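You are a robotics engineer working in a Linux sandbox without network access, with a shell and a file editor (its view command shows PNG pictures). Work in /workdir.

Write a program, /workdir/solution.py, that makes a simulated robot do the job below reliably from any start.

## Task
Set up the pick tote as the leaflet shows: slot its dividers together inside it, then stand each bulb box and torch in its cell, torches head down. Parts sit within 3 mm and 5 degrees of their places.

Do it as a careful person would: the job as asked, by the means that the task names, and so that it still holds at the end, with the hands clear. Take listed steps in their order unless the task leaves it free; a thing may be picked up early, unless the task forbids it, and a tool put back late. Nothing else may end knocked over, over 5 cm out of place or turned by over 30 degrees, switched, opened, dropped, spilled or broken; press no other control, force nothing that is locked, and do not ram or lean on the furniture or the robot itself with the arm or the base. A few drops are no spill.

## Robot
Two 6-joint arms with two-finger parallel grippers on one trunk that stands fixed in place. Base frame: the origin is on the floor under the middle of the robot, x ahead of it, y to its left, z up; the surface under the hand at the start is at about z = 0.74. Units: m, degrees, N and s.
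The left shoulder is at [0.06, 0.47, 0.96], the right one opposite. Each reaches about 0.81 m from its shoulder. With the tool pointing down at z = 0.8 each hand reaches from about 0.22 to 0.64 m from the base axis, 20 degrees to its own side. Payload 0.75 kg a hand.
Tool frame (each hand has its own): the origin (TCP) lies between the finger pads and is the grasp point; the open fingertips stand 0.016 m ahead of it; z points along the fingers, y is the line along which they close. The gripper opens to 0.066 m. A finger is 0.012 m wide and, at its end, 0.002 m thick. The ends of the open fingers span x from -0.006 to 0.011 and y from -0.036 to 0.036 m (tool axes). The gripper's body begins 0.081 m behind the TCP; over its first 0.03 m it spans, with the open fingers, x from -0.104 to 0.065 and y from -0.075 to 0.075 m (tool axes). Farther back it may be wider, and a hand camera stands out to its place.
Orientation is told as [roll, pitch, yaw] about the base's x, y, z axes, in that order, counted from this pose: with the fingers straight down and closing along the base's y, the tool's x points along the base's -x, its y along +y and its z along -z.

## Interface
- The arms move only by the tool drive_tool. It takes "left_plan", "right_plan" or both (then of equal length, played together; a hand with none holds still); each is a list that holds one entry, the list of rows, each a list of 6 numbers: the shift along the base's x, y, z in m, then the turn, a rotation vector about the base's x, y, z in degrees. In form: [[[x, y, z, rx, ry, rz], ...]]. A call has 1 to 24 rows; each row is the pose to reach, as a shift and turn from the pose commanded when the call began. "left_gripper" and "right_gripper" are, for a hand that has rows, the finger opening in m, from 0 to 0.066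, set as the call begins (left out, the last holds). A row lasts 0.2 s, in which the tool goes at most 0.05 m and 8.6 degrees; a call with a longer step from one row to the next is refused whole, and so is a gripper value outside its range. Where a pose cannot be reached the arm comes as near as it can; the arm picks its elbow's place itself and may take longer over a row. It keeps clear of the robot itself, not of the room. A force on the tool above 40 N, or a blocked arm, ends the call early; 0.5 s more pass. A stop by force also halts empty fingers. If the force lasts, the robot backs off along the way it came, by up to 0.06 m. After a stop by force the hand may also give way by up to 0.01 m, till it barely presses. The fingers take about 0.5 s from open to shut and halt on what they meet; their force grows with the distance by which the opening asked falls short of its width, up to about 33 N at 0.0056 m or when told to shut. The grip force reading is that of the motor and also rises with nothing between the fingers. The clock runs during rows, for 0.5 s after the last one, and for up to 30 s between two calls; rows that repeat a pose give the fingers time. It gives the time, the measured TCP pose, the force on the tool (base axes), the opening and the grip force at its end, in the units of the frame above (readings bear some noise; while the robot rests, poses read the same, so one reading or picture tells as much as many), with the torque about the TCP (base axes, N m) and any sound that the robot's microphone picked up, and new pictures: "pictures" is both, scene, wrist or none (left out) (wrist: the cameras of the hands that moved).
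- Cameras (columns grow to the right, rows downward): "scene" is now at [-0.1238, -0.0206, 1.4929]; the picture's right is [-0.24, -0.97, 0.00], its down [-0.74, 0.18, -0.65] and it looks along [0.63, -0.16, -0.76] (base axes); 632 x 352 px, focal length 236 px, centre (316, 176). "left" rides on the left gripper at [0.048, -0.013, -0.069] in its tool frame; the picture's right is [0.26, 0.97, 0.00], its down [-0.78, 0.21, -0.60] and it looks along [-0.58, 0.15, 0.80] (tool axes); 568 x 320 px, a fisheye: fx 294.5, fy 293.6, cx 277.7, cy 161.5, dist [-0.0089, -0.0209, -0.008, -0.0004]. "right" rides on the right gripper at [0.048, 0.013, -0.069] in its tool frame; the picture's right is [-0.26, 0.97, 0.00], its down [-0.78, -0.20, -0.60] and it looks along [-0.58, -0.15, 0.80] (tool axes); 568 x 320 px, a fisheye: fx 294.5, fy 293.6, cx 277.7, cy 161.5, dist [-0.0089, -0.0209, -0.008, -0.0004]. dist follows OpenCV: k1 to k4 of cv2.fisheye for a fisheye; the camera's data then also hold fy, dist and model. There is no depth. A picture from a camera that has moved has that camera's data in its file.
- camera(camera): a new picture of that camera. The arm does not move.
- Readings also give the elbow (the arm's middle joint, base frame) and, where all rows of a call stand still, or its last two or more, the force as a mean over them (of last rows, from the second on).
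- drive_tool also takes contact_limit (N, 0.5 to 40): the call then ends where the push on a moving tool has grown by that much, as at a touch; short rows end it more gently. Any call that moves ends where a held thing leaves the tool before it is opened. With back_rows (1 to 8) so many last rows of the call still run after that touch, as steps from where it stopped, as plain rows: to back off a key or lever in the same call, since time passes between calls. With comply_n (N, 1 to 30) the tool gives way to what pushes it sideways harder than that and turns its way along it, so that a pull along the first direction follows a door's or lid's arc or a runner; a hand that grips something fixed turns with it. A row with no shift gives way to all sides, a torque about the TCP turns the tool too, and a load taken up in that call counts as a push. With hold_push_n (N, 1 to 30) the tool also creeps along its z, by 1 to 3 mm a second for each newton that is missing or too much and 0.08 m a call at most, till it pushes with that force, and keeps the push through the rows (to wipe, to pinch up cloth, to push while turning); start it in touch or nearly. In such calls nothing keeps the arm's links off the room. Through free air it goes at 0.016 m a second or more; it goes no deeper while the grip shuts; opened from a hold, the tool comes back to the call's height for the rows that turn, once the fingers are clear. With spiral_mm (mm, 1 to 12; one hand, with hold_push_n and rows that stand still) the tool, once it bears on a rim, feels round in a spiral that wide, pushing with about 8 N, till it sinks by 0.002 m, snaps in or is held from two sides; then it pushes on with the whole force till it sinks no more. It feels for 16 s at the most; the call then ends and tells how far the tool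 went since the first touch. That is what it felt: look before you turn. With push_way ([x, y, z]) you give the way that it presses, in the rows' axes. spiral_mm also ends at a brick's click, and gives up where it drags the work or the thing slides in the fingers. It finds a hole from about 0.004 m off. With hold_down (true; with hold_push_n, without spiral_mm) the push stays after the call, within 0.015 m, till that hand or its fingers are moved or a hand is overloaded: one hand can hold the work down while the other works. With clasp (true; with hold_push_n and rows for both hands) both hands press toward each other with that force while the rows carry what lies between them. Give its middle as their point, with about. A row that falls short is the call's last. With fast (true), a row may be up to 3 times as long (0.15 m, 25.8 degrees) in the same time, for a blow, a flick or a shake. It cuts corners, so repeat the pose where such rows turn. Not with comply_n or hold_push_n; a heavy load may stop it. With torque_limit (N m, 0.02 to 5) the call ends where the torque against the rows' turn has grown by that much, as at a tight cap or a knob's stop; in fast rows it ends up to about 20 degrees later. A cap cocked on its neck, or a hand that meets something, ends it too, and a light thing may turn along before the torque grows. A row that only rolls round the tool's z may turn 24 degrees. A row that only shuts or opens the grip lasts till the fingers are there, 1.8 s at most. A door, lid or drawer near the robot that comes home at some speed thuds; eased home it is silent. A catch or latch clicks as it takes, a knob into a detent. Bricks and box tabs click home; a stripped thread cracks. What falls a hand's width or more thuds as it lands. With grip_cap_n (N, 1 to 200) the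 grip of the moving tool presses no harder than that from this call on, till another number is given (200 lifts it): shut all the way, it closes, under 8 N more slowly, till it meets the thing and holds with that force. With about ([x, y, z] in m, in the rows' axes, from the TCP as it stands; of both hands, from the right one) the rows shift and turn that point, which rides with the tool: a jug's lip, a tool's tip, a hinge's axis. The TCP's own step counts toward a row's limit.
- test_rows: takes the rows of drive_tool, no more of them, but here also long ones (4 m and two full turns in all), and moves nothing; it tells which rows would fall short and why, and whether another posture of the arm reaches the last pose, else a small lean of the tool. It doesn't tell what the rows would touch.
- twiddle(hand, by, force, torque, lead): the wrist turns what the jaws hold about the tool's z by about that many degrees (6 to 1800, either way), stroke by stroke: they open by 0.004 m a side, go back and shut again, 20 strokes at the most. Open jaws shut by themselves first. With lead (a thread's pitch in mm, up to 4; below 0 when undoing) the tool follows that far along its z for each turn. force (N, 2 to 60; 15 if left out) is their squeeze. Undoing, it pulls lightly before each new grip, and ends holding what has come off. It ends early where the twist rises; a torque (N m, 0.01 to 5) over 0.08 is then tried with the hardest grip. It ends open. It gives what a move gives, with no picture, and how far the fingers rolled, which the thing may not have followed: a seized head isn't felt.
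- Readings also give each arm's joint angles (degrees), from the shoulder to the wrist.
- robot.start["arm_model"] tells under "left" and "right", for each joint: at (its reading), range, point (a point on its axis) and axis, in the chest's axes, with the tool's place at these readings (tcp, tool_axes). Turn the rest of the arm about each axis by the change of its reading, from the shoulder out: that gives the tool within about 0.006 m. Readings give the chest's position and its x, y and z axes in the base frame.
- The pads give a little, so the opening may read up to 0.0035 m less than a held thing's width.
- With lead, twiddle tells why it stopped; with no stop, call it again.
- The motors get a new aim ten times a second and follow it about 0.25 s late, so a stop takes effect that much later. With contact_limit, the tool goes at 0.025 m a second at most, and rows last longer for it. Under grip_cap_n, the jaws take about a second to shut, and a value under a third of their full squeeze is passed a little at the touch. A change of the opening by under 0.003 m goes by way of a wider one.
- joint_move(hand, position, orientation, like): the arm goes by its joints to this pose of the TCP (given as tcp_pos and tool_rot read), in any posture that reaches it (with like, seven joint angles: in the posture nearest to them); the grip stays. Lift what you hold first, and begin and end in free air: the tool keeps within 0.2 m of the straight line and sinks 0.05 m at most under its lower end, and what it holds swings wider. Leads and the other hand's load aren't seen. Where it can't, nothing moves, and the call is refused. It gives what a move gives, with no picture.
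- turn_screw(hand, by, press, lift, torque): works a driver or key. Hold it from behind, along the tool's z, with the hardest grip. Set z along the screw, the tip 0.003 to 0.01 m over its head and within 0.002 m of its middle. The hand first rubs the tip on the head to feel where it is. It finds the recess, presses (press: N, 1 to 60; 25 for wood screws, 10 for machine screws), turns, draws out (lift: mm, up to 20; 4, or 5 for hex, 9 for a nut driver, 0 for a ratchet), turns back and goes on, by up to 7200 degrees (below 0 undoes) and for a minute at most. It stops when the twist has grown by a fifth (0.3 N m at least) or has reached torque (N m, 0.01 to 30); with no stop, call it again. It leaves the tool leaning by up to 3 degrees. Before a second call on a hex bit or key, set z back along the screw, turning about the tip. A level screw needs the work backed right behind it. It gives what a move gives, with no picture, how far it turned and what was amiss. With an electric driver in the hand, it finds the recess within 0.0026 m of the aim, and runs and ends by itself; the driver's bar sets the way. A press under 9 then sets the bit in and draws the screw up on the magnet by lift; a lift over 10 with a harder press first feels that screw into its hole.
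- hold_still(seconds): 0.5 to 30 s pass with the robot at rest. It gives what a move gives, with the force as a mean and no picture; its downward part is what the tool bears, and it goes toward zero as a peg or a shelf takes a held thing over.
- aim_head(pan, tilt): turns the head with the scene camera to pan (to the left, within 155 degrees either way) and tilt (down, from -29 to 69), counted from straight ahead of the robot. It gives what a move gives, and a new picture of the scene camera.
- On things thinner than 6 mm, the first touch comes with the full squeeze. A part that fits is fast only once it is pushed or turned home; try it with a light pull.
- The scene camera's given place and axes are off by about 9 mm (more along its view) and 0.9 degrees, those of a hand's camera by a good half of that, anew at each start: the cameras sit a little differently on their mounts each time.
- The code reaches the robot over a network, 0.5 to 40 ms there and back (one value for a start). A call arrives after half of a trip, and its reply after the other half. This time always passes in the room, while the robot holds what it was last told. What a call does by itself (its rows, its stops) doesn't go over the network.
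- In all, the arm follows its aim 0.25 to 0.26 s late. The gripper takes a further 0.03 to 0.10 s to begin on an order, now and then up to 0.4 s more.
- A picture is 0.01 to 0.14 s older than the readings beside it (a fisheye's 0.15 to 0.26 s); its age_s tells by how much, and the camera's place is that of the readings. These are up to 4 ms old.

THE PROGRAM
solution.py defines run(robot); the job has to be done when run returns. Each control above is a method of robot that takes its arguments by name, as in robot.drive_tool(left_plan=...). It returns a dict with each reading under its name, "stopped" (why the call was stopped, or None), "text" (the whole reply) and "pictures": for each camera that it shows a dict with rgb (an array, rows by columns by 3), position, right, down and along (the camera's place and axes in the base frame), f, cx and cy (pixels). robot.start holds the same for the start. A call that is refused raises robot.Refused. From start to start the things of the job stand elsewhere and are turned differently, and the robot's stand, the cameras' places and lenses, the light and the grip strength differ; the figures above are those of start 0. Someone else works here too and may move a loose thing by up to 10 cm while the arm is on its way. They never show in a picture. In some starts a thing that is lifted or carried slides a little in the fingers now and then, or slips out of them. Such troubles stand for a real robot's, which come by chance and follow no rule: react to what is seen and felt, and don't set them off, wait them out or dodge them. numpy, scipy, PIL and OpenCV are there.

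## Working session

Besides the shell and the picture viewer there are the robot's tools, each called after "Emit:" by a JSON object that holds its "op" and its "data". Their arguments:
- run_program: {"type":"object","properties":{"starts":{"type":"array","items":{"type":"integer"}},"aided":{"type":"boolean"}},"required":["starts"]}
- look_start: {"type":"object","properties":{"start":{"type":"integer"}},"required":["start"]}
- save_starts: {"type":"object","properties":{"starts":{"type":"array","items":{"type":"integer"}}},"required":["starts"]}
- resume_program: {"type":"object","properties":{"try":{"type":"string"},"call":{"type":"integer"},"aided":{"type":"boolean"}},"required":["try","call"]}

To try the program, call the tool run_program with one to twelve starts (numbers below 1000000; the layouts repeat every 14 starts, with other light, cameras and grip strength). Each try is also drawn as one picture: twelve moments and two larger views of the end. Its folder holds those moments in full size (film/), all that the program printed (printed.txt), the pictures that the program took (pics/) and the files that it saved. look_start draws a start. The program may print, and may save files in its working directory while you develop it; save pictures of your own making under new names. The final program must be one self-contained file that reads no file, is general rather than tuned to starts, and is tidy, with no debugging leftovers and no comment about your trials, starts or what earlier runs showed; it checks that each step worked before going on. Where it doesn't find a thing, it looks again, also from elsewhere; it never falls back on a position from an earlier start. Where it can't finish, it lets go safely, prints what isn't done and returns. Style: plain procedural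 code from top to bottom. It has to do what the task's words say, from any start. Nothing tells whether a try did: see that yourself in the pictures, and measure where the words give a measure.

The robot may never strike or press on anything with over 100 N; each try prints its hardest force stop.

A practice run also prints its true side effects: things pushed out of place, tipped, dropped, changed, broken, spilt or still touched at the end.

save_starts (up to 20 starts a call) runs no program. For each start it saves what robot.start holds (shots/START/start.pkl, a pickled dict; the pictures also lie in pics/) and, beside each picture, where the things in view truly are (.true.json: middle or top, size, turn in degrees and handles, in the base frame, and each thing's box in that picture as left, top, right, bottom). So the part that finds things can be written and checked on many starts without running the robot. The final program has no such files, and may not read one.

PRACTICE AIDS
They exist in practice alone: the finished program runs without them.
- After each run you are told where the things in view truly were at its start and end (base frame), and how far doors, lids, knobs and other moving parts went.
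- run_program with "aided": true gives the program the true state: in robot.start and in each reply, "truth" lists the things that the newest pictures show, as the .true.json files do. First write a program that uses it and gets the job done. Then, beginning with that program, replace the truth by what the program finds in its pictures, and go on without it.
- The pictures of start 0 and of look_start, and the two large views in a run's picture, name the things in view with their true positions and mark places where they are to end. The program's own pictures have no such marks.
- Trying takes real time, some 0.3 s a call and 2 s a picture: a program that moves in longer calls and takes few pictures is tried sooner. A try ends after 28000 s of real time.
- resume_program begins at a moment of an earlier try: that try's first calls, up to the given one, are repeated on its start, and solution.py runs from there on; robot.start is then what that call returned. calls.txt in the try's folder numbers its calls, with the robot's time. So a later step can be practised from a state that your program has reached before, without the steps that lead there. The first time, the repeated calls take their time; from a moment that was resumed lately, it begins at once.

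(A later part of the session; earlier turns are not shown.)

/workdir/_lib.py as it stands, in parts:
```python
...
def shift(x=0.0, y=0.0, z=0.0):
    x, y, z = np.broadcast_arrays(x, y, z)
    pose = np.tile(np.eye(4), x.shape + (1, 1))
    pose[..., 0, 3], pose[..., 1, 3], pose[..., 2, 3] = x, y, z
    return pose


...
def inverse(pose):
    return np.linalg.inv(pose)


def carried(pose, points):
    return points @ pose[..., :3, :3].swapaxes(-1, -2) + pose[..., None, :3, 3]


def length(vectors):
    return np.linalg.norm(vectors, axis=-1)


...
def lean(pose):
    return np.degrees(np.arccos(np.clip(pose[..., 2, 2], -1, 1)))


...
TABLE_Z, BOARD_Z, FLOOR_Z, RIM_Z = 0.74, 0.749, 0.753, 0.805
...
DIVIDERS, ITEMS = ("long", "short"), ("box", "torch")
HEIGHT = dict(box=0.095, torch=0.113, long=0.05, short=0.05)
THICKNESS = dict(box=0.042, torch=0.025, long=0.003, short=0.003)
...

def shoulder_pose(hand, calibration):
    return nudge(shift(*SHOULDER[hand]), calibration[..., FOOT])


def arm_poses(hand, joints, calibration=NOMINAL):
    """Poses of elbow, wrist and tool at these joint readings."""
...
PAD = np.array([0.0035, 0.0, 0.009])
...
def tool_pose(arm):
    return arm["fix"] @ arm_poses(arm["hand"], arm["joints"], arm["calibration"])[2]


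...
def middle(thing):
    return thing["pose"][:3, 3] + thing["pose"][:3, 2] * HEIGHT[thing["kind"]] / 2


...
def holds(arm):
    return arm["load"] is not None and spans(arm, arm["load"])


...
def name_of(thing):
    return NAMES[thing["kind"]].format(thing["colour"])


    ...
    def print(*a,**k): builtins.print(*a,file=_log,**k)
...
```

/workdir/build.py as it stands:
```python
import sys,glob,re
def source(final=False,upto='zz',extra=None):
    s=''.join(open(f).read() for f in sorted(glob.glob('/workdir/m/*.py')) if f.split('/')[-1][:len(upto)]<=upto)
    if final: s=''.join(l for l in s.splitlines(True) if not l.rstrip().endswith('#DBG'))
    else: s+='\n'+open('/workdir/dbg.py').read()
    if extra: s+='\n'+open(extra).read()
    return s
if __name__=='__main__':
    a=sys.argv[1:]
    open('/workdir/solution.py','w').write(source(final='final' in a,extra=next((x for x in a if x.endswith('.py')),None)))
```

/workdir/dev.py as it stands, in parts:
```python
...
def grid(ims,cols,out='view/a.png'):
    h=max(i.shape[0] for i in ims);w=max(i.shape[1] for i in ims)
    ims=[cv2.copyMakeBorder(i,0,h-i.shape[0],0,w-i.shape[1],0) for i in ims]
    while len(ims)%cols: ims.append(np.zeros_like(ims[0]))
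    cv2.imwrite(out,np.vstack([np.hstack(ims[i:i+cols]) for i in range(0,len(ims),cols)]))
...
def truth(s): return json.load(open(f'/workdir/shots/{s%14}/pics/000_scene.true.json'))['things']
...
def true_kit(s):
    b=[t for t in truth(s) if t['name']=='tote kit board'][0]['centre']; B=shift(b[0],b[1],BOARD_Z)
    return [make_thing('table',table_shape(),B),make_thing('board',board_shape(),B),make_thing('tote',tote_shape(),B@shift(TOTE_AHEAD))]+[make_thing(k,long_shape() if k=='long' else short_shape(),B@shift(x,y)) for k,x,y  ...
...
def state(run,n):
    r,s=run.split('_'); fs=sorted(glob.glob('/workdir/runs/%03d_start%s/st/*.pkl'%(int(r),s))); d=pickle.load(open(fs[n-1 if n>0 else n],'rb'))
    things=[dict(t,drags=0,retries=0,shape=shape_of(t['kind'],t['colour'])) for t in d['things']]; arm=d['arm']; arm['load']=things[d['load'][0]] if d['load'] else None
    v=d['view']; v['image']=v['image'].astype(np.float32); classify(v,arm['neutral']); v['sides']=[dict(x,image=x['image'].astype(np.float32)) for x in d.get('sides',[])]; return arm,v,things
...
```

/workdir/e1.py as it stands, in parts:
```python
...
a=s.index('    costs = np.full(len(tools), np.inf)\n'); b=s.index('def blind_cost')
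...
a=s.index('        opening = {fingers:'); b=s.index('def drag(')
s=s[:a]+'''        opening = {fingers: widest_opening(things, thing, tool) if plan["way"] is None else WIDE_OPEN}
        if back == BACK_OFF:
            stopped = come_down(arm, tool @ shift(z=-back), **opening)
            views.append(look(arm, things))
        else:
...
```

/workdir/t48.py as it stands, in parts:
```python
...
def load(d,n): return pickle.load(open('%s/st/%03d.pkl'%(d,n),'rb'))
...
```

```bash
cd /workdir && ls runs | cut -c1-3 | sort | uniq -c | tail -9 | tr '\n' ' '; echo; for f in runs/01[3-9]*/dbg.txt runs/020*/dbg.txt; do awk -v f=$f '/^PLAN/{p=$0} /left the tool/{print f, substr(p,1,90)}' $f; done; for f in runs/019*/dbg.txt runs/020*/dbg.txt; do echo -n "${f:5:11} "; grep gripped $f | awk '{printf "%.0f ", $3}'; echo; done
```

```text
      1 012       1 013       3 014       6 015       9 016       6 017      12 018      12 019      12 020 
runs/020_start46/dbg.txt PLAN orange bulb box [0.6  0.11 0.76] lean 90 left cost 4.5 tilt 35 slant -0.00 None
runs/020_start46/dbg.txt PLAN orange bulb box [0.6  0.11 0.76] lean 90 left cost 4.5 tilt 35 slant -0.00 None
runs/020_start49/dbg.txt PLAN green torch [ 0.56 -0.12  0.76] lean 77 right cost 3.8 tilt 26 slant 0.15 None
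runs/020_start49/dbg.txt PLAN green torch [ 0.56 -0.12  0.76] lean 77 right cost 3.8 tilt 26 slant 0.15 None
runs/020_start49/dbg.txt PLAN green torch [ 0.56 -0.11  0.76] lean 74 right cost 3.9 tilt 32 slant 0.29 None
runs/020_start49/dbg.txt PLAN green torch [ 0.56 -0.11  0.76] lean 74 right cost 3.9 tilt 32 slant 0.29 None
019_start42 33 32 33 33 33 33 33 32 33 33 33 33 33 33 33 33 
019_start43 29 29 29 29 29 29 29 29 28 29 29 29 29 
019_start44 33 34 33 33 33 33 33 33 33 33 33 33 33 
019_start45 33 33 33 33 33 33 33 33 33 33 33 34 33 34 33 
019_start47 34 33 33 34 33 33 33 33 33 33 33 33 33 
019_start48 30 30 30 30 28 30 30 30 30 30 30 30 30 30 
019_start50 26 26 26 26 26 26 26 26 26 26 26 26 26 26 
019_start51 33 33 33 33 33 33 33 33 33 33 33 33 33 33 34 33 33 33 
019_start52 21 20 21 21 21 21 21 21 21 21 21 21 22 21 21 
019_start53 29 29 29 29 29 29 29 29 29 29 29 29 29 
019_start54 33 33 33 33 33 32 33 33 33 34 33 33 33 33 33 33 33 33 
019_start55 32 32 32 32 32 32 31 32 32 32 32 32 32 32 
020_start46 33 33 33 33 33 33 32 33 33 33 33 33 33 33 33 
020_start49 22 22 22 22 22 22 22 21 22 22 22 22 22 22 22 22 22 22 22 22 
020_start56 31 31 31 31 31 31 31 31 31 31 31 31 31 31 31 
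020_start58 33 33 33 34 33 33 33 33 33 33 33 33 33 
020_start59 25 25 25 24 25 25 26 25 25 25 25 25 25 25 25 25 
020_start61 33 32 32 33 33 33 33 33 33 34 33 33 33 
020_start62 33 32 33 33 34 33 33 34 33 33 33 33 34 33 34 33 
020_start64 33 33 34 33 33 33 32 32 33 34 33 32 34 33 
020_start65 33 33 33 32 33 33 32 33 33 33 33 34 33 32 33 33 
020_start66 34 33 33 33 33 33 33 33 33 33 33 33 33 
020_start68 33 33 33 33 33 33 33 33 33 33 33 33 34 33 33 32 33 
020_start76 32 32 32 32 32 32 32 32 32 32 32 32 32 32 32 
```

```bash
cd /workdir && export OMP_NUM_THREADS=1 && python3 - <<'EOF'
from dev import *
ims=[]
for run,n in (('20_46',66),('20_46',67),('20_49',129),('20_49',130),('20_49',135),('20_49',136)):
    r,s=run.split('_'); im=cv2.imread('runs/%03d_start%s/st/%03d.jpg'%(int(r),s,n)); im=cv2.resize(im,None,fx=0.6,fy=0.6); cv2.putText(im,'%s %d'%(run,n),(5,20),0,0.7,(0,255,255),2); ims.append(im)
    arm,v,T=state(run,n); print(run,n,arm['opening'],arm['load'] and ((inverse(arm['in_hand'])@np.r_[PAD,1])[:3]*1e3).round(1),[(t['centre'],t['tilt']) for t in v['truth'] if ('oven' if s=='46' else 'green') in t['name']], (tool_pose(arm)[:3,3]*1e3).round())
grid(ims,2)
EOF
grep -n "" runs/020_start46/calls.txt | sed -n '/52[5-9]\.\|53[0-9]\./p' | cut -c1-140 | head -14
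```

```text
20_46 66 0.0619 None [([0.635, 0.069, 0.761], 90)] [584. 136. 821.]
20_46 67 0.0 [-10.1  -0.   14.2] [([0.621, 0.2, 0.766], 86)] [604. 107. 934.]
20_49 129 0.045 None [([0.604, -0.127, 0.772], 77), ([0.326, -0.343, 0.805], 0)] [ 581. -129.  839.]
20_49 130 0.0 [-4.  -2.4 53.7] [([0.606, -0.129, 0.774], 75), ([0.326, -0.343, 0.805], 0)] [ 605. -119.  807.]
20_49 135 0.0259 [-1.6 -0.  54.1] [([0.605, -0.131, 0.933], 76), ([0.326, -0.343, 0.805], 0)] [ 609. -122.  942.]
20_49 136 0.0259 [ 0.2 -0.  54.3] [([0.46, -0.429, 0.925], 94), ([0.326, -0.343, 0.805], 0)] [ 468. -420.  935.]
313:313 525.0 s camera
314:314 528.2 s drive_tool
315:315 529.2 s hold_still
316:316 529.3 s camera
317:317 531.7 s drive_tool
318:318 533.9 s drive_tool
319:319 535.7 s drive_tool
320:320 537.6 s drive_tool
```

View /workdir/view/a.png

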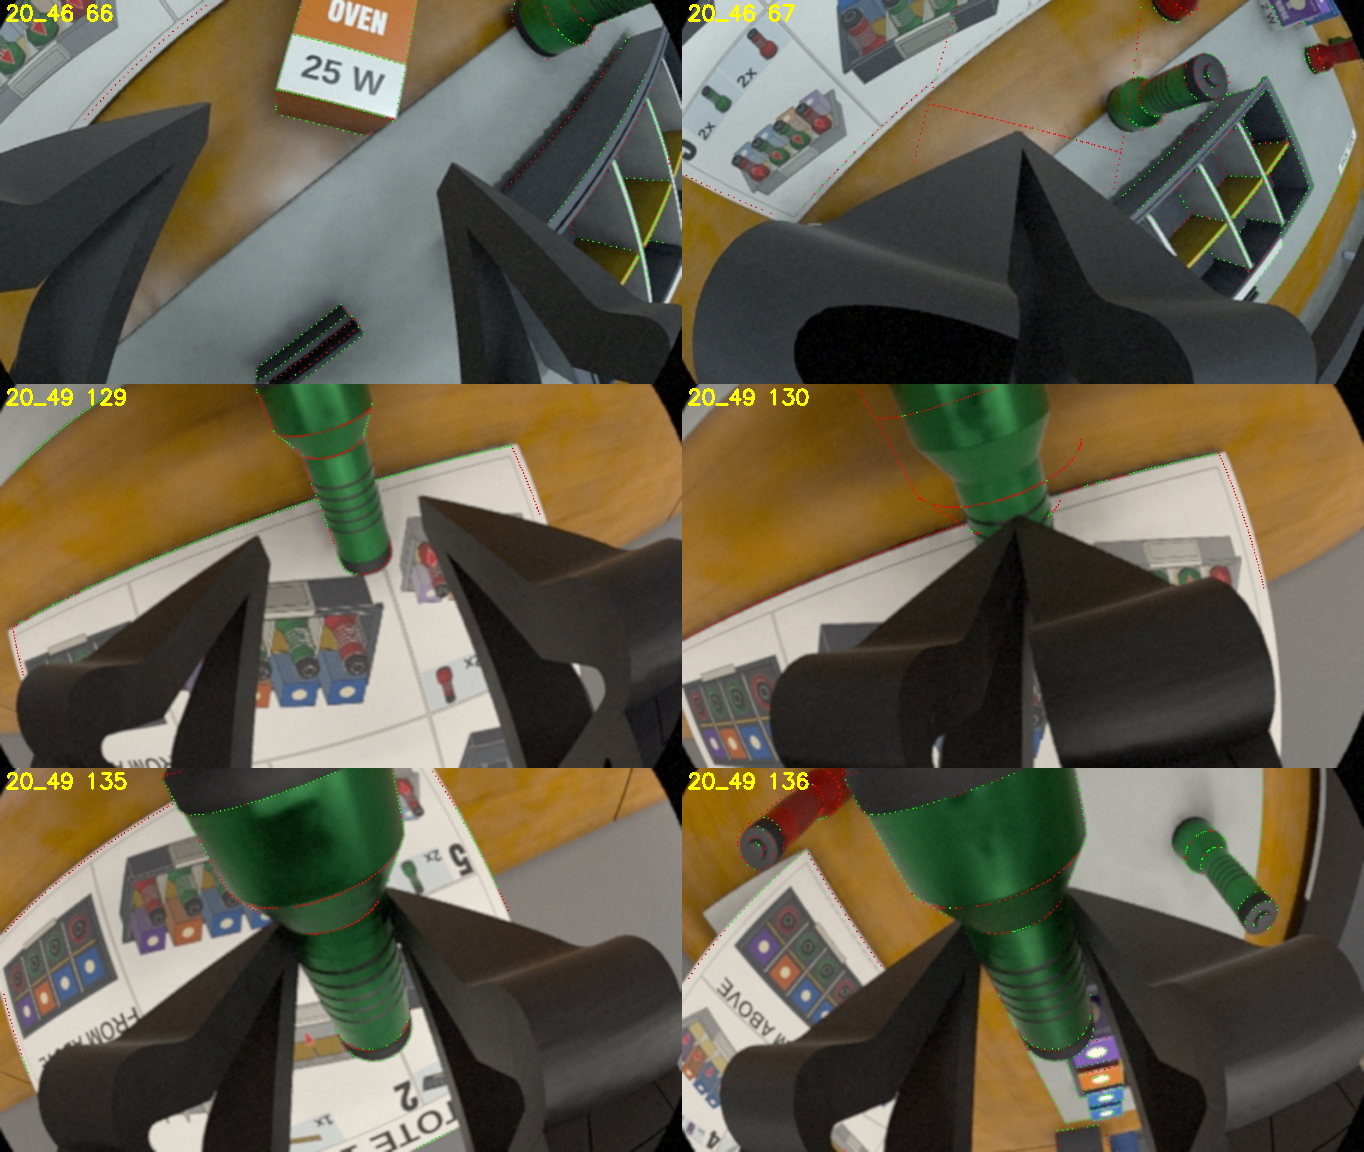

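```bash
cd /workdir && export OMP_NUM_THREADS=1 && cat > t53.py <<'EOF'
from dev import *
# slides in the fingers between looks, from truth (item centre in the tool frame)
for d in sys.argv[1:]:
    prev=None; out=[]; hist=[]
    for f in sorted(glob.glob(d+'/st/*.pkl')):
        s=pickle.load(open(f,'rb')); a=s['arm']; n=int(f[-7:-4])
        if not s['load']:
            if not (prev and a['hand']!=prev[0]): prev=None
            continue
        th=s['things'][s['load'][0]]; tool=a['fix']@arm_poses(a['hand'],a['joints'],a['calibration'])[2]; c=(th['pose']@shift(z=HEIGHT[th['kind']]/2))[:3,3]
        tr=[t for t in s['view']['truth'] if t['name']=='tote kit board'] or [dict(centre=truth(int(d.split('start')[1]))[[t['name'] for t in truth(int(d.split('start')[1]))].index('tote kit board')]['centre'])]
        M=s['things'][1]['pose']@inverse(shift(*tr[0]['centre'][:2],BOARD_Z))
        P=carried(M,np.array([t['centre'] for t in s['view']['truth']])); p=P[length(P-c).argmin()]
        if length(p-c)>0.03: continue
        loc=carried(inverse(tool),p[None])[0]
        if prev and prev[2]==s['load'][0] and length(loc-prev[1])>0.003: out.append('%d %s %s'%(n,th['kind'],((loc-prev[1])*1e3).round().astype(int)))
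        prev=(a['hand'],loc,s['load'][0])
    print(d[5:],' | '.join(out))
EOF
python3 t53.py runs/020_start* runs/019_start* runs/018_start* | cut -c1-260
```

```text
020_start46 33 short [-4  0  2]
020_start49 43 short [-2  1  4] | 75 box [-1 -1  6]
020_start56 72 box [6 0 7] | 88 box [-3  3  0] | 96 box [3 1 5]
020_start58 
020_start59 146 torch [-1 -1  7]
020_start61 
020_start62 
020_start64 29 short [2 0 2]
020_start65 
020_start66 
020_start68 76 box [2 0 4]
020_start76 110 torch [ 0 -1  4]
019_start42 107 box [1 1 2] | 141 torch [-1  0  3]
019_start43 
019_start44 
019_start45 
019_start47 
019_start48 96 box [-2  0 -3] | 177 box [-1  0  5]
019_start50 71 box [5 2 4]
019_start51 127 box [0 1 5]
019_start52 29 short [-2  0  4] | 80 box [ 2 -1  2]
019_start53 
019_start54 
019_start55 
018_start28 31 short [-1 -2  2]
018_start29 
018_start30 
018_start31 
018_start32 
018_start33 17 short [5 0 3] | 31 short [4 1 2]
018_start34 
018_start35 82 box [-1  1  6] | 162 torch [1 0 4] | 170 torch [ 2 -1  5]
018_start36 
018_start37 65 box [0 2 4] | 66 box [ 1 -2 -3]
018_start39 
018_start41 
```

```bash
cd /workdir && cat build.py; sed -n 1,155p m/h_items.py
```

```text
import sys,glob,re
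def source(final=False,upto='zz',extra=None):
    s=''.join(open(f).read() for f in sorted(glob.glob('/workdir/m/*.py')) if f.split('/')[-1][:len(upto)]<=upto)
    if final: s=''.join(l for l in s.splitlines(True) if not l.rstrip().endswith('#DBG'))
    else: s+='\n'+open('/workdir/dbg.py').read()
    if extra: s+='\n'+open(extra).read()
    return s
if __name__=='__main__':
    a=sys.argv[1:]
    open('/workdir/solution.py','w').write(source(final='final' in a,extra=next((x for x in a if x.endswith('.py')),None)))


# ---------------------------------------------------------------- finding the loose things

# The leaflet's cells from left to right: the back row, then the front row.
ROWS = [("box", PITCH / 2, ("blue", "blue", "orange", "purple")), ("torch", -PITCH / 2, ("red", "green", "green", "red"))]
SEARCH_GRID = np.mgrid[0.19:0.86:0.012, -0.76:0.76:0.012, 0.76:0.84:0.025]
SEARCH_POINTS = SEARCH_GRID.reshape(3, -1).T


def middle(thing):
    return thing["pose"][:3, 3] + thing["pose"][:3, 2] * HEIGHT[thing["kind"]] / 2


def rested(thing, ground, poses):
    """The poses, raised or lowered till the thing touches the ground."""
    return shift(z=depth_under(ground, carried(poses, thing["shape"]["corners"]), 0).max(-1)) @ poses


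def lying_poses(thing, ground, places):
    """Poses for rows of: x and y of the middle, height above the ground, heading, tilt and roll."""
    x, y, lift, turn, tilt, roll = places.T
    poses = shift(x, y) @ spin("z", turn) @ spin("y", tilt) @ spin("z", roll - turn) @ shift(z=-HEIGHT[thing["kind"]] / 2)
    return shift(z=np.maximum(lift, 0)) @ rested(thing, ground, poses)


def cropped(view, point, radius):
    """The part of a view round a point, or None if it doesn't show that."""
    local = (point - view["pose"][:3, 3]) @ view["pose"][:3, :3]
    pixel, half = to_pixels(view, local), radius * view["focal"][0] / length(local) * 1.2 + 3
    left, top = np.maximum(pixel - half, 0).astype(int)
    right, bottom = np.maximum(pixel + half, 0).astype(int)
    part = dict(view, centre=view["centre"] - [left, top], distance=length(local),
                **{key: view[key][top:bottom, left:right] for key in ("looks", "clear")})
    return part if local[2] > 0.02 and part["clear"].sum() > 0.4 * half ** 2 else None


def hidden_share(view, thing, others, distance):
    """Where in a view other things would hide this one, or could be taken for it."""
    height, width = view["clear"].shape
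    step = max(2, height * width // 12000)
    pixels = np.stack(np.meshgrid(np.arange(step / 2, width, step), np.arange(step / 2, height, step)), -1) - 0.5
    depth, _, _, who = cast(others, view["pose"][:3, 3], rays_of(view, pixels.reshape(-1, 2)))
    alike = np.array([other["colour"] == thing["colour"] for other in others] + [False])[who].reshape(pixels.shape[:2])
    alike = cv2.dilate(alike.astype(np.uint8), np.ones((3, 3))) > 0
    hidden = alike | (depth.reshape(alike.shape) < distance - 0.025)
    return cv2.resize(hidden.astype(np.float32), (width, height))


def likely_places(thing, views, others, count):
    """The few separate points at which the views agree best on the thing's colour."""
    votes, voters = np.zeros(len(SEARCH_POINTS)), np.full(len(SEARCH_POINTS), 1.0)
    for view in views:
        pixels, ways = project(view, SEARCH_POINTS), SEARCH_POINTS - view["pose"][:3, 3]
        vote = sample(view["looks"] @ AGREEMENT[TINT[thing["colour"]]], pixels) * (ways @ view["pose"][:3, 2] > 0.03)
        some = np.nonzero(vote > 0)[0]
        depth, _, _, who = cast(others, view["pose"][:3, 3], unit(ways[some]))
        alike = np.array([other["colour"] == thing["colour"] for other in others] + [False])[who]
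        vote[some[alike | (depth < length(ways[some]))]] = 0
        votes += np.where(vote > 0, vote, 0.15 * vote)
        voters += np.abs(vote)
    votes[inside(of_kind(others, "leaflet"), SEARCH_POINTS, -0.012)] = 0
    plan = cv2.GaussianBlur(np.maximum(votes / voters, 0).reshape(SEARCH_GRID.shape[1:]).sum(2), (0, 0), 0.8)
    places = []
    while len(places) < count and plan.max() > 0.06:
        peak = np.unravel_index(plan.argmax(), plan.shape)
        places.append(np.r_[SEARCH_GRID[:2, peak[0], peak[1], 0], 0.785])
        patches = cv2.connectedComponents((plan > 0.5 * plan.max()).astype(np.uint8))[1]
        sprawl = (patches == patches[peak]) & ((patches == patches[peak]).sum() > 90)
        plan[sprawl | (length(SEARCH_GRID[:2, :, :, 0].T - places[-1][:2]).T < 0.055)] = 0
    return places


def colour_judge(thing, views, others, point, radius):
    """A function that tells, for poses of the thing near this point, how much of it agrees with the views, or how much could."""
    shape, parts = thing["shape"], []
    for view in sorted(filter(None, (cropped(view, point, radius) for view in views)), key=lambda part: part["distance"])[:8]:
        weight = (1 - hidden_share(view, thing, others, view["distance"])) * view["clear"] * min(0.3 / view["distance"], 1.5)
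        maps = {tint: (image * weight).astype(np.float32) for tint, image in agreement_maps(view, shape["point_tints"]).items()}
        parts.append((view, inverse(view["pose"]), maps, {tint: np.abs(image) for tint, image in maps.items()}))
    return lambda poses, whole=False: np.zeros(len(poses)) + 1e3 * sum(
        colour_score(view, most if whole else maps, shape, to_camera @ poses) for view, to_camera, maps, most in parts)


def search_near(thing, views, others, ground, point):
    """The pose near a point in which the thing agrees best with the views, that agreement, and its share of the most possible."""
    judge = colour_judge(thing, views, others, point, 0.09)
    spots = point[:2] + np.mgrid[-1:2, -1:2].reshape(2, -1).T * 0.016
    families = [[(0, 0, roll) for roll in (0, 30, 60)], [(turn, tilt, turn) for turn in range(0, 360, 45) for tilt in (20, 50)]]
    families += [[(turn + side, 92, turn + side) for turn in range(0, 120, 20)] for side in (0, 120, 240)]
    found = []
    for family in families:
        guesses = np.array([(x, y, 0, *angles) for x, y in spots for angles in family])
        found.append(anneal(lambda places: judge(lying_poses(thing, ground, places)) * (1 - 3 * np.abs(places[:, 2])),
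                            guesses, np.diag([0.008, 0.008, 0.006, 14, 10, 14]), 7, 6, 6))
    place, value = max(found, key=lambda result: result[1])
    pose = lying_poses(thing, ground, place[None])[0]
    centre = pose @ shift(z=HEIGHT[thing["kind"]] / 2)
    step, value = anneal(lambda steps: judge(nudge(centre, steps) @ inverse(centre) @ pose), np.zeros((1, 6)),
                         np.sqrt(spread(2, 2, 2, 4, 4, 8)), 6, 6, 8)
    pose = nudge(centre, step) @ inverse(centre) @ pose
    return pose, value, value / (judge(pose[None], whole=True)[0] + 1e-6)


def sharpen(thing, views, things, doubt):
    """Fits a thing to its edges, as standing upright on the ground where it nearly does. Returns the share of edges that agree."""
    views = [view for view in views if cropped(view, middle(thing), 0.06)]
    if not views:
        return 0.0
    agree, expected, _ = fit_edges(thing, views, [thing], things, doubt, (5, 3, 2))
    ground = ground_map(things)
    upright = shift(*middle(thing)) @ spin("z", heading(thing["pose"])) @ shift(z=-HEIGHT[thing["kind"]] / 2)
    standing = rested(thing, ground, upright)
    if lean(thing["pose"]) < 7 and abs(standing[2, 3] - upright[2, 3]) < 0.006:
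        thing["pose"] = standing
        agree, expected, _ = fit_edges(thing, views, [thing], things, spread(4, 4, 0.3, 0.1, 0.1, 10), (3, 2))
    return agree / (expected + 5)


def obstacles(things, thing):
    return [other for other in without(things, thing) if other["kind"] not in ("table", "board")]


def search_item(thing, views, things):
    """Looks for a thing all over the table. Returns whether it was found."""
    others, ground = obstacles(things, thing), ground_map(things)
    best = 0
    for point in likely_places(thing, views, others, 6):
        pose, value, share = search_near(thing, views, others, ground, point)
        trial = dict(thing, pose=pose)
        fit = sharpen(trial, views, without(things, thing) + [trial], spread(3, 3, 3, 5, 5, 10)) if share > 0.3 else 0
        merit = share + fit - 3 * inside(others, carried(trial["pose"], thing["shape"]["points"]), 0.004).mean()
        print("   search", thing["colour"], trial["pose"][:3, 3].round(3), "lean %.0f value %.2f share %.2f fit %.2f merit %.2f" % (lean(pose), value, share, fit, merit))  #DBG
        if merit > max(best, 0.95) and value > 0.15:
            thing["pose"], best = trial["pose"], merit
        if best > 1.35:
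            break
    return best > 0


def make_items():
    return [make_thing(kind, (box_shape if kind == "box" else torch_shape)(colour), None, colour)
            for kind, _, colours in ROWS for colour in colours]


def find_items(items, views, things):
    """Adds to things the items that these views show. Those that they don't show, or only poorly, are marked as astray."""
    for thing in of_kind(things, "leaflet", "gun", "feeder"):
        fit_edges(thing, views, [thing], things, spread(15, 10, 0.1, 0.05, 0.05, 3), (14, 8, 4, 2))
    for item in items:
        item["astray"] = not search_item(item, views, things)
        if not item["astray"]:
            things.append(item)
    for item in of_kind(things, "box", "torch"):
        item["astray"] = sharpen(item, views, things, spread(2, 2, 2, 3, 3, 6)) < 0.4
```

```bash
cd /workdir && cat > x5.py <<'EOF'
# development only: forced drops
_send=send; _drops=[0]; _luck=np.random.default_rng()
DROP_KINDS,DROP_P,DROP_MAX=ITEMS,1/170,3
def send(arm,aims,**options):
    th=arm['load']
    if th is not None and th['kind'] in DROP_KINDS and holds(arm) and _drops[0]<DROP_MAX and len(aims)>3 and not options and _luck.random()<len(aims)*DROP_P:
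        k=int(_luck.integers(1,len(aims)))
        stopped=_send(arm,aims[:k])
        if stopped: return stopped
        _drops[0]+=1; print('FORCED DROP',name_of(th),middle(th),'lean %d'%lean(th['pose']))
        _send(arm,[arm['aim']]*4,**{arm['hand']+'_gripper':min(THICKNESS[th['kind']]+0.019,0.066)}); _send(arm,[arm['aim']]*3,**{arm['hand']+'_gripper':0.0})
        if holds(arm): print('   (still held)'); return _send(arm,aims[k:])
        arm['aim'],arm['aim_known']=arm['aim'],False
        return 'the held thing left the tool'
    return _send(arm,aims,**options)
EOF
python3 build.py x5.py; cat x4.py
```

```text
ORDER=DIVIDERS; MOST_MOVES=8
```

Emit:
{"op": "run_program", "data": {"starts": [70,71,72,73,74,75,77,78,80,81], "aided": true}}

```text
start 70: the program ran to its end; ended at 1253 s after 728 calls; force stops 0; side effects: none; picture: runs/021_start70/film.png
truly, at the start (base frame, m): long divider middle [0.343, -0.08, 0.774], turned -90.0 degrees; short divider middle [0.383, 0.125, 0.774], turned -90.0 degrees; short divider middle [0.458, 0.125, 0.774], turned -90.0 degrees; short divider middle [0.533, 0.125, 0.774], turned -90.0 degrees; candle bulb box middle [0.379, -0.261, 0.796], turned 159.0 degrees; candle bulb box middle [0.32, 0.166, 0.796], turned -107.0 degrees; oven bulb box middle [0.385, 0.263, 0.796], turned -165.0 degrees; fridge bulb box middle [0.618, -0.317, 0.792], turned -123.0 degrees; red pocket torch middle [0.491, -0.394, 0.805], turned 166.0 degrees; green pocket torch middle [0.455, -0.326, 0.805], turned -179.0 degrees; green pocket torch middle [0.397, -0.579, 0.757], turned 155.0 degrees; red pocket torch middle [0.569, -0.191, 0.805], turned -176.0 degrees; pick tote middle [0.465, -0.08, 0.777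], turned -90.0 degrees; tote kit board middle [0.443, -0.08, 0.751], turned -90.0 degrees; tote leaflet middle [0.785, -0.083, 0.873], turned -99.0 degrees
truly, at the end (base frame, m): long divider middle [0.468, -0.079, 0.778], turned -90.0 degrees; short divider middle [0.468, -0.079, 0.778], turned -180.0 degrees; short divider middle [0.468, -0.136, 0.778], turned -180.0 degrees; short divider middle [0.467, -0.022, 0.778], turned 0.0 degrees; candle bulb box middle [0.496, -0.051, 0.8], turned -180.0 degrees; candle bulb box middle [0.496, 0.005, 0.8], turned 0.0 degrees; oven bulb box middle [0.496, -0.108, 0.8], turned 1.0 degrees; fridge bulb box middle [0.497, -0.165, 0.8], turned -89.0 degrees; red pocket torch middle [0.439, -0.165, 0.809], turned 103.0 degrees; green pocket torch middle [0.439, -0.107, 0.809], turned -95.0 degrees; green pocket torch middle [0.44, -0.05, 0.809], turned 139.0 degrees; red pocket torch middle [0.439, 0.007, 0.809], turned 171.0 degrees; shipping label middle [0.543, 0.465, 0.815], turned -90.0 degrees; label feeder middle [0.569, 0.465, 0.777], turned -90.0 degrees

start 71: the program ran to its end; ended at 1197 s after 691 calls; force stops 0; side effects: none; picture: runs/021_start71/film.png
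truly, at the start (base frame, m): long divider middle [0.293, -0.08, 0.774], turned -90.0 degrees; short divider middle [0.333, 0.125, 0.774], turned -90.0 degrees; short divider middle [0.408, 0.125, 0.774], turned -90.0 degrees; short divider middle [0.483, 0.125, 0.774], turned -90.0 degrees; candle bulb box middle [0.375, -0.336, 0.796], turned 129.0 degrees; candle bulb box middle [0.323, 0.26, 0.796], turned 6.0 degrees; oven bulb box middle [0.483, 0.302, 0.796], turned 69.0 degrees; fridge bulb box middle [0.42, -0.424, 0.796], turned -48.0 degrees; red pocket torch middle [0.345, -0.451, 0.805], turned 39.0 degrees; green pocket torch middle [0.497, -0.312, 0.805], turned -85.0 degrees; green pocket torch middle [0.608, -0.13, 0.772], turned -101.0 degrees; red pocket torch middle [0.523, -0.463, 0.805], turned -147.0 degrees; pick tote middle [0.416, -0.08, 0.777], turned -90.0 degrees; tote kit board middle [0.393, -0.08, 0.751], turned -90.0 degrees; shipping label middle [0.493, 0.465, 0.815], turned -90.0 degrees
truly, at the end (base frame, m): long divider middle [0.418, -0.08, 0.778], turned -90.0 degrees; short divider middle [0.419, -0.08, 0.778], turned -180.0 degrees; short divider middle [0.419, -0.137, 0.778], turned 180.0 degrees; short divider middle [0.418, -0.023, 0.778], turned 0.0 degrees; candle bulb box middle [0.446, -0.052, 0.8], turned -179.0 degrees; candle bulb box middle [0.448, 0.006, 0.8], turned 90.0 degrees; oven bulb box middle [0.447, -0.108, 0.8], turned -90.0 degrees; fridge bulb box middle [0.448, -0.166, 0.8], turned 0.0 degrees; red pocket torch middle [0.39, 0.005, 0.809], turned -106.0 degrees; green pocket torch middle [0.392, -0.108, 0.809], turned 23.0 degrees; green pocket torch middle [0.389, -0.053, 0.809], turned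 -167.0 degrees; red pocket torch middle [0.39, -0.166, 0.809], turned 168.0 degrees; shipping label middle [0.493, 0.465, 0.815], turned -90.0 degrees; label feeder middle [0.519, 0.465, 0.777], turned -90.0 degrees

start 72: the program ran to its end; ended at 1331 s after 751 calls; force stops 0; side effects: none; picture: runs/021_start72/film.png
truly, at the start (base frame, m): long divider middle [0.343, 0.02, 0.774], turned -90.0 degrees; short divider middle [0.383, 0.225, 0.774], turned -90.0 degrees; short divider middle [0.458, 0.225, 0.774], turned -90.0 degrees; short divider middle [0.533, 0.225, 0.774], turned -90.0 degrees; candle bulb box middle [0.464, -0.467, 0.761], turned 98.0 degrees; candle bulb box middle [0.466, 0.491, 0.761], turned -50.0 degrees; oven bulb box middle [0.324, 0.314, 0.796], turned 2.0 degrees; fridge bulb box middle [0.453, -0.284, 0.796], turned 155.0 degrees; red pocket torch middle [0.303, -0.279, 0.805], turned 180.0 degrees; green pocket torch middle [0.383, -0.292, 0.805], turned -21.0 degrees; green pocket torch middle [0.617, -0.266, 0.796], turned 102.0 degrees; red pocket torch middle [0.626, -0.123, 0.796], turned 93.0 degrees; pick tote middle [0.465, 0.02, 0.777], turned -90.0 degrees; tote kit board middle [0.443, 0.02, 0.751], turned -90.0 degrees; shipping label middle [0.543, 0.565, 0.815], turned -90.0 degrees
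truly, at the end (base frame, m): long divider middle [0.467, 0.02, 0.778], turned -90.0 degrees; short divider middle [0.467, 0.078, 0.778], turned 0.0 degrees; short divider middle [0.467, 0.021, 0.778], turned 0.0 degrees; short divider middle [0.467, -0.036, 0.778], turned 0.0 degrees; candle bulb box middle [0.496, 0.106, 0.8], turned 90.0 degrees; candle bulb box middle [0.495, 0.049, 0.8], turned -90.0 degrees; oven bulb box middle [0.495, -0.008, 0.8], turned 0.0 degrees; fridge bulb box middle [0.495, -0.066, 0.8], turned 90.0 degrees; red pocket torch middle [0.44, -0.065, 0.809], turned -96.0 degrees; green pocket torch middle [0.439, -0.008, 0.809], turned 25.0 degrees; green pocket torch middle [0.44, 0.049, 0.809], turned 85.0 degrees; red pocket torch middle [0.439, 0.107, 0.809], turned -22.0 degrees; shipping label middle [0.543, 0.565, 0.815], turned -90.0 degrees; label feeder middle [0.569, 0.565, 0.777], turned -90.0 degrees

start 73: the program ran to its end; ended at 1278 s after 745 calls; force stops 0; side effects: none; picture: runs/021_start73/film.png
truly, at the start (base frame, m): long divider middle [0.343, -0.03, 0.774], turned -90.0 degrees; short divider middle [0.383, 0.175, 0.774], turned -90.0 degrees; short divider middle [0.458, 0.175, 0.774], turned -90.0 degrees; short divider middle [0.533, 0.175, 0.774], turned -90.0 degrees; candle bulb box middle [0.49, -0.247, 0.796], turned -95.0 degrees; candle bulb box middle [0.63, 0.101, 0.787], turned 147.0 degrees; oven bulb box middle [0.507, 0.331, 0.796], turned 50.0 degrees; fridge bulb box middle [0.635, -0.13, 0.767], turned 85.0 degrees; red pocket torch middle [0.38, -0.304, 0.805], turned -121.0 degrees; green pocket torch middle [0.697, -0.33, 0.757], turned 83.0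 degrees; green pocket torch middle [0.404, -0.396, 0.805], turned -59.0 degrees; red pocket torch middle [0.476, -0.524, 0.757], turned -178.0 degrees; pick tote middle [0.465, -0.03, 0.777], turned -90.0 degrees; tote kit board middle [0.443, -0.03, 0.751], turned -90.0 degrees
truly, at the end (base frame, m): long divider middle [0.468, -0.03, 0.778], turned -90.0 degrees; short divider middle [0.468, -0.03, 0.778], turned 0.0 degrees; short divider middle [0.468, 0.027, 0.778], turned 0.0 degrees; short divider middle [0.468, -0.086, 0.778], turned 180.0 degrees; candle bulb box middle [0.497, -0.001, 0.8], turned -89.0 degrees; candle bulb box middle [0.497, 0.056, 0.8], turned 90.0 degrees; oven bulb box middle [0.497, -0.058, 0.8], turned -91.0 degrees; fridge bulb box middle [0.497, -0.115, 0.8], turned 90.0 degrees; red pocket torch middle [0.44, -0.115, 0.809], turned 9.0 degrees; green pocket torch middle [0.438, -0.002, 0.809], turned 169.0 degrees; green pocket torch middle [0.441, -0.059, 0.809], turned -90.0 degrees; red pocket torch middle [0.44, 0.055, 0.809], turned -124.0 degrees; shipping label middle [0.543, 0.515, 0.815], turned -90.0 degrees; label feeder middle [0.569, 0.515, 0.777], turned -90.0 degrees

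start 74: the program ran to its end; ended at 1239 s after 718 calls; force stops 0; side effects: none; picture: runs/021_start74/film.png
truly, at the start (base frame, m): long divider middle [0.343, -0.03, 0.774], turned -90.0 degrees; short divider middle [0.383, 0.175, 0.774], turned -90.0 degrees; short divider middle [0.458, 0.175, 0.774], turned -90.0 degrees; short divider middle [0.533, 0.175, 0.774], turned -90.0 degrees; candle bulb box middle [0.538, -0.381, 0.796], turned -173.0 degrees; candle bulb box middle [0.396, 0.291, 0.796], turned -23.0 degrees; oven bulb box middle [0.635, 0.069, 0.761], turned 136.0 degrees; fridge bulb box middle [0.556, -0.311, 0.796], turned 76.0 degrees; red pocket torch middle [0.634, -0.156, 0.796], turned 178.0 degrees; green pocket torch middle [0.58, -0.035, 0.805], turned 75.0 degrees; green pocket torch middle [0.434, -0.49, 0.796], turned -85.0 degrees; red pocket torch middle [0.469, -0.355, 0.805], turned 16.0 degrees; pick tote middle [0.465, -0.03, 0.777], turned -90.0 degrees; tote kit board middle [0.443, -0.03, 0.751], turned -90.0 degrees
truly, at the end (base frame, m): long divider middle [0.468, -0.029, 0.778], turned -90.0 degrees; short divider middle [0.468, 0.027, 0.778], turned 0.0 degrees; short divider middle [0.468, -0.086, 0.778], turned -180.0 degrees; short divider middle [0.468, -0.03, 0.778], turned 0.0 degrees; candle bulb box middle [0.496, -0.001, 0.8], turned -180.0 degrees; candle bulb box middle [0.496, 0.056, 0.8], turned 0.0 degrees; oven bulb box middle [0.496, -0.058, 0.8], turned -90.0 degrees; fridge bulb box middle [0.497, -0.115, 0.8], turned 90.0 degrees; red pocket torch middle [0.44, 0.055, 0.809], turned -117.0 degrees; green pocket torch middle [0.44, -0.002, 0.809], turned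 46.0 degrees; green pocket torch middle [0.44, -0.059, 0.809], turned -73.0 degrees; red pocket torch middle [0.44, -0.115, 0.809], turned 173.0 degrees; shipping label middle [0.543, 0.515, 0.815], turned -90.0 degrees; label feeder middle [0.569, 0.515, 0.777], turned -90.0 degrees

start 75: the program ran to its end; ended at 1290 s after 741 calls; force stops 0; side effects: none; picture: runs/021_start75/film.png
truly, at the start (base frame, m): long divider middle [0.293, -0.13, 0.774], turned -90.0 degrees; short divider middle [0.333, 0.075, 0.774], turned -90.0 degrees; short divider middle [0.408, 0.075, 0.774], turned -90.0 degrees; short divider middle [0.483, 0.075, 0.774], turned -90.0 degrees; candle bulb box middle [0.456, -0.308, 0.796], turned -179.0 degrees; candle bulb box middle [0.432, 0.195, 0.796], turned 35.0 degrees; oven bulb box middle [0.587, 0.199, 0.787], turned 105.0 degrees; fridge bulb box middle [0.358, -0.602, 0.761], turned -116.0 degrees; red pocket torch middle [0.298, -0.382, 0.805], turned -48.0 degrees; green pocket torch middle [0.536, -0.188, 0.805], turned 81.0 degrees; green pocket torch middle [0.4, -0.473, 0.805], turned -171.0 degrees; red pocket torch middle [0.283, -0.634, 0.758], turned -179.0 degrees; pick tote middle [0.416, -0.13, 0.777], turned -90.0 degrees; tote kit board middle [0.393, -0.13, 0.751], turned -90.0 degrees; shipping label middle [0.493, 0.415, 0.815], turned -90.0 degrees; label feeder middle [0.519, 0.415, 0.777], turned -90.0 degrees
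truly, at the end (base frame, m): long divider middle [0.417, -0.131, 0.778], turned -90.0 degrees; short divider middle [0.417, -0.073, 0.778], turned -180.0 degrees; short divider middle [0.417, -0.13, 0.778], turned -180.0 degrees; short divider middle [0.417, -0.187, 0.778], turned -180.0 degrees; candle bulb box middle [0.446, -0.101, 0.8], turned -180.0 degrees; candle bulb box middle [0.447, -0.044, 0.8], turned 90.0 degrees; oven bulb box middle [0.446, -0.158, 0.8], turned -180.0 degrees; fridge bulb box middle [0.446, -0.215, 0.8], turned 90.0 degrees; red pocket torch middle [0.389, -0.216, 0.809], turned 109.0 degrees; green pocket torch middle [0.388, -0.159, 0.809], turned -172.0 degrees; green pocket torch middle [0.388, -0.101, 0.809], turned -159.0 degrees; red pocket torch middle [0.388, -0.045, 0.809], turned 101.0 degrees; shipping label middle [0.493, 0.415, 0.815], turned -90.0 degrees; label feeder middle [0.519, 0.415, 0.777], turned -90.0 degrees

start 77: the program ran to its end; ended at 1385 s after 778 calls; force stops 0; side effects: none; picture: runs/021_start77/film.png
truly, at the start (base frame, m): long divider middle [0.293, -0.13, 0.774], turned -90.0 degrees; short divider middle [0.333, 0.075, 0.774], turned -90.0 degrees; short divider middle [0.408, 0.075, 0.774], turned -90.0 degrees; short divider middle [0.483, 0.075, 0.774], turned -90.0 degrees; candle bulb box middle [0.59, -0.179, 0.761], turned -97.0 degrees; candle bulb box middle [0.303, 0.24, 0.796], turned -101.0 degrees; oven bulb box middle [0.395, 0.356, 0.761], turned -16.0 degrees; fridge bulb box middle [0.293, -0.427, 0.796], turned -23.0 degrees; red pocket torch middle [0.509, -0.624, 0.757], turned -5.0 degrees; green pocket torch middle [0.604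, -0.127, 0.772], turned -77.0 degrees; green pocket torch middle [0.326, -0.343, 0.805], turned 69.0 degrees; red pocket torch middle [0.589, -0.469, 0.796], turned -37.0 degrees; pick tote middle [0.415, -0.13, 0.777], turned -90.0 degrees; tote kit board middle [0.393, -0.13, 0.751], turned -90.0 degrees; shipping label middle [0.493, 0.415, 0.815], turned -90.0 degrees; label feeder middle [0.519, 0.415, 0.777], turned -90.0 degrees
truly, at the end (base frame, m): long divider middle [0.416, -0.132, 0.778], turned -90.0 degrees; short divider middle [0.416, -0.074, 0.778], turned -180.0 degrees; short divider middle [0.416, -0.132, 0.778], turned -180.0 degrees; short divider middle [0.416, -0.188, 0.778], turned 0.0 degrees; candle bulb box middle [0.445, -0.103, 0.8], turned -89.0 degrees; candle bulb box middle [0.445, -0.046, 0.8], turned 91.0 degrees; oven bulb box middle [0.445, -0.161, 0.8], turned -90.0 degrees; fridge bulb box middle [0.446, -0.217, 0.8], turned 0.0 degrees; red pocket torch middle [0.387, -0.216, 0.809], turned 78.0 degrees; green pocket torch middle [0.388, -0.161, 0.809], turned -103.0 degrees; green pocket torch middle [0.388, -0.102, 0.809], turned -126.0 degrees; red pocket torch middle [0.388, -0.047, 0.809], turned 169.0 degrees; shipping label middle [0.493, 0.415, 0.815], turned -90.0 degrees; label feeder middle [0.519, 0.415, 0.777], turned -90.0 degrees

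start 78: the program ran to its end; ended at 1288 s after 733 calls; force stops 0; side effects: none; picture: runs/021_start78/film.png
truly, at the start (base frame, m): long divider middle [0.343, -0.03, 0.774], turned -90.0 degrees; short divider middle [0.383, 0.175, 0.774], turned -90.0 degrees; short divider middle [0.458, 0.175, 0.774], turned -90.0 degrees; short divider middle [0.533, 0.175, 0.774], turned -90.0 degrees; candle bulb box middle [0.337, -0.36, 0.796], turned -5.0 degrees; candle bulb box middle [0.618, 0.333, 0.792], turned 32.0 degrees; oven bulb box middle [0.522, 0.339, 0.796], turned -167.0 degrees; fridge bulb box middle [0.432, -0.197, 0.796], turned 17.0 degrees; red pocket torch middle [0.579, -0.11, 0.805], turned -56.0 degrees; green pocket torch middle [0.617, -0.206, 0.796], turned -36.0 degrees; green pocket torch middle [0.528, -0.215, 0.805], turned 14.0 degrees; red pocket torch middle [0.689, -0.395, 0.757], turned 96.0 degrees; pick tote middle [0.465, -0.03, 0.777], turned -90.0 degrees; tote kit board middle [0.443, -0.03, 0.751], turned -90.0 degrees; shipping label middle [0.543, 0.515, 0.815], turned -90.0 degrees
truly, at the end (base frame, m): long divider middle [0.469, -0.031, 0.778], turned -90.0 degrees; short divider middle [0.469, -0.031, 0.778], turned 0.0 degrees; short divider middle [0.469, 0.026, 0.778], turned 0.0 degrees; short divider middle [0.469, -0.088, 0.778], turned 0.0 degrees; candle bulb box middle [0.499, -0.004, 0.8], turned -90.0 degrees; candle bulb box middle [0.497, 0.055, 0.8], turned -90.0 degrees; oven bulb box middle [0.499, -0.06, 0.8], turned 90.0 degrees; fridge bulb box middle [0.497, -0.117, 0.8], turned 0.0 degrees; red pocket torch middle [0.441, -0.117, 0.809], turned -136.0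 degrees; green pocket torch middle [0.44, -0.003, 0.809], turned -74.0 degrees; green pocket torch middle [0.44, -0.059, 0.809], turned -13.0 degrees; red pocket torch middle [0.44, 0.055, 0.809], turned 65.0 degrees; shipping label middle [0.543, 0.515, 0.815], turned -90.0 degrees; label feeder middle [0.569, 0.515, 0.777], turned -90.0 degrees

start 80: the program ran to its end; ended at 1323 s after 713 calls; force stops 0; side effects: none; picture: runs/021_start80/film.png
truly, at the start (base frame, m): long divider middle [0.343, 0.02, 0.774], turned -90.0 degrees; short divider middle [0.383, 0.225, 0.774], turned -90.0 degrees; short divider middle [0.458, 0.225, 0.774], turned -90.0 degrees; short divider middle [0.533, 0.225, 0.774], turned -90.0 degrees; candle bulb box middle [0.575, 0.096, 0.796], turned 60.0 degrees; candle bulb box middle [0.308, 0.182, 0.796], turned -4.0 degrees; oven bulb box middle [0.324, 0.31, 0.796], turned 150.0 degrees; fridge bulb box middle [0.422, -0.149, 0.796], turned 177.0 degrees; red pocket torch middle [0.353, -0.239, 0.805], turned -30.0 degrees; green pocket torch middle [0.626, -0.079, 0.796], turned -88.0 degrees; green pocket torch middle [0.69, -0.347, 0.757], turned 85.0 degrees; red pocket torch middle [0.497, -0.169, 0.805], turned 8.0 degrees; pick tote middle [0.465, 0.02, 0.777], turned -90.0 degrees; tote kit board middle [0.443, 0.02, 0.751], turned -90.0 degrees; shipping label middle [0.543, 0.565, 0.815], turned -90.0 degrees; label feeder middle [0.569, 0.565, 0.777], turned -90.0 degrees
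truly, at the end (base frame, m): long divider middle [0.467, 0.021, 0.778], turned -90.0 degrees; short divider middle [0.468, 0.078, 0.778], turned 0.0 degrees; short divider middle [0.468, 0.02, 0.778], turned 0.0 degrees; short divider middle [0.468, -0.036, 0.778], turned 0.0 degrees; candle bulb box middle [0.497, 0.049, 0.8], turned 0.0 degrees; candle bulb box middle [0.496, 0.106, 0.8], turned -180.0 degrees; oven bulb box middle [0.496, -0.008, 0.8], turned 179.0 degrees; fridge bulb box middle [0.496, -0.066, 0.8], turned 180.0 degrees; red pocket torch middle [0.44, 0.106, 0.809], turned 97.0 degrees; green pocket torch middle [0.438, 0.05, 0.809], turned -138.0 degrees; green pocket torch middle [0.439, -0.007, 0.809], turned 100.0 degrees; red pocket torch middle [0.439, -0.065, 0.809], turned 3.0 degrees; shipping label middle [0.543, 0.565, 0.815], turned -90.0 degrees

start 81: the program ran to its end; ended at 1171 s after 647 calls; force stops 0; side effects: none; picture: runs/021_start81/film.png
truly, at the start (base frame, m): long divider middle [0.293, -0.03, 0.774], turned -90.0 degrees; short divider middle [0.333, 0.175, 0.774], turned -90.0 degrees; short divider middle [0.408, 0.175, 0.774], turned -90.0 degrees; short divider middle [0.483, 0.175, 0.774], turned -90.0 degrees; candle bulb box middle [0.423, -0.388, 0.796], turned -94.0 degrees; candle bulb box middle [0.531, 0.133, 0.796], turned -50.0 degrees; oven bulb box middle [0.586, 0.049, 0.784], turned -1.0 degrees; fridge bulb box middle [0.593, -0.085, 0.79], turned -68.0 degrees; red pocket torch middle [0.413, -0.247, 0.805], turned 165.0 degrees; green pocket torch middle [0.489, -0.407, 0.805], turned 160.0 degrees; green pocket torch middle [0.58, -0.211, 0.796],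 turned 20.0 degrees; red pocket torch middle [0.298, -0.406, 0.805], turned -66.0 degrees; pick tote middle [0.416, -0.03, 0.777], turned -90.0 degrees; tote kit board middle [0.393, -0.03, 0.751], turned -90.0 degrees; tote leaflet middle [0.708, 0.102, 0.873], turned -92.0 degrees
truly, at the end (base frame, m): long divider middle [0.419, -0.029, 0.778], turned 90.0 degrees; short divider middle [0.418, -0.086, 0.778], turned 180.0 degrees; short divider middle [0.419, 0.027, 0.778], turned 0.0 degrees; short divider middle [0.419, -0.03, 0.778], turned 0.0 degrees; candle bulb box middle [0.447, -0.002, 0.8], turned -90.0 degrees; candle bulb box middle [0.449, 0.055, 0.8], turned -90.0 degrees; oven bulb box middle [0.446, -0.058, 0.8], turned -91.0 degrees; fridge bulb box middle [0.448, -0.114, 0.8], turned -90.0 degrees; red pocket torch middle [0.391, 0.056, 0.809], turned 144.0 degrees; green pocket torch middle [0.39, -0.058, 0.809], turned 8.0 degrees; green pocket torch middle [0.39, -0.001, 0.809], turned -6.0 degrees; red pocket torch middle [0.389, -0.114, 0.809], turned 105.0 degrees; shipping label middle [0.493, 0.515, 0.815], turned -90.0 degrees; label feeder middle [0.519, 0.515, 0.777], turned -90.0 degrees
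```

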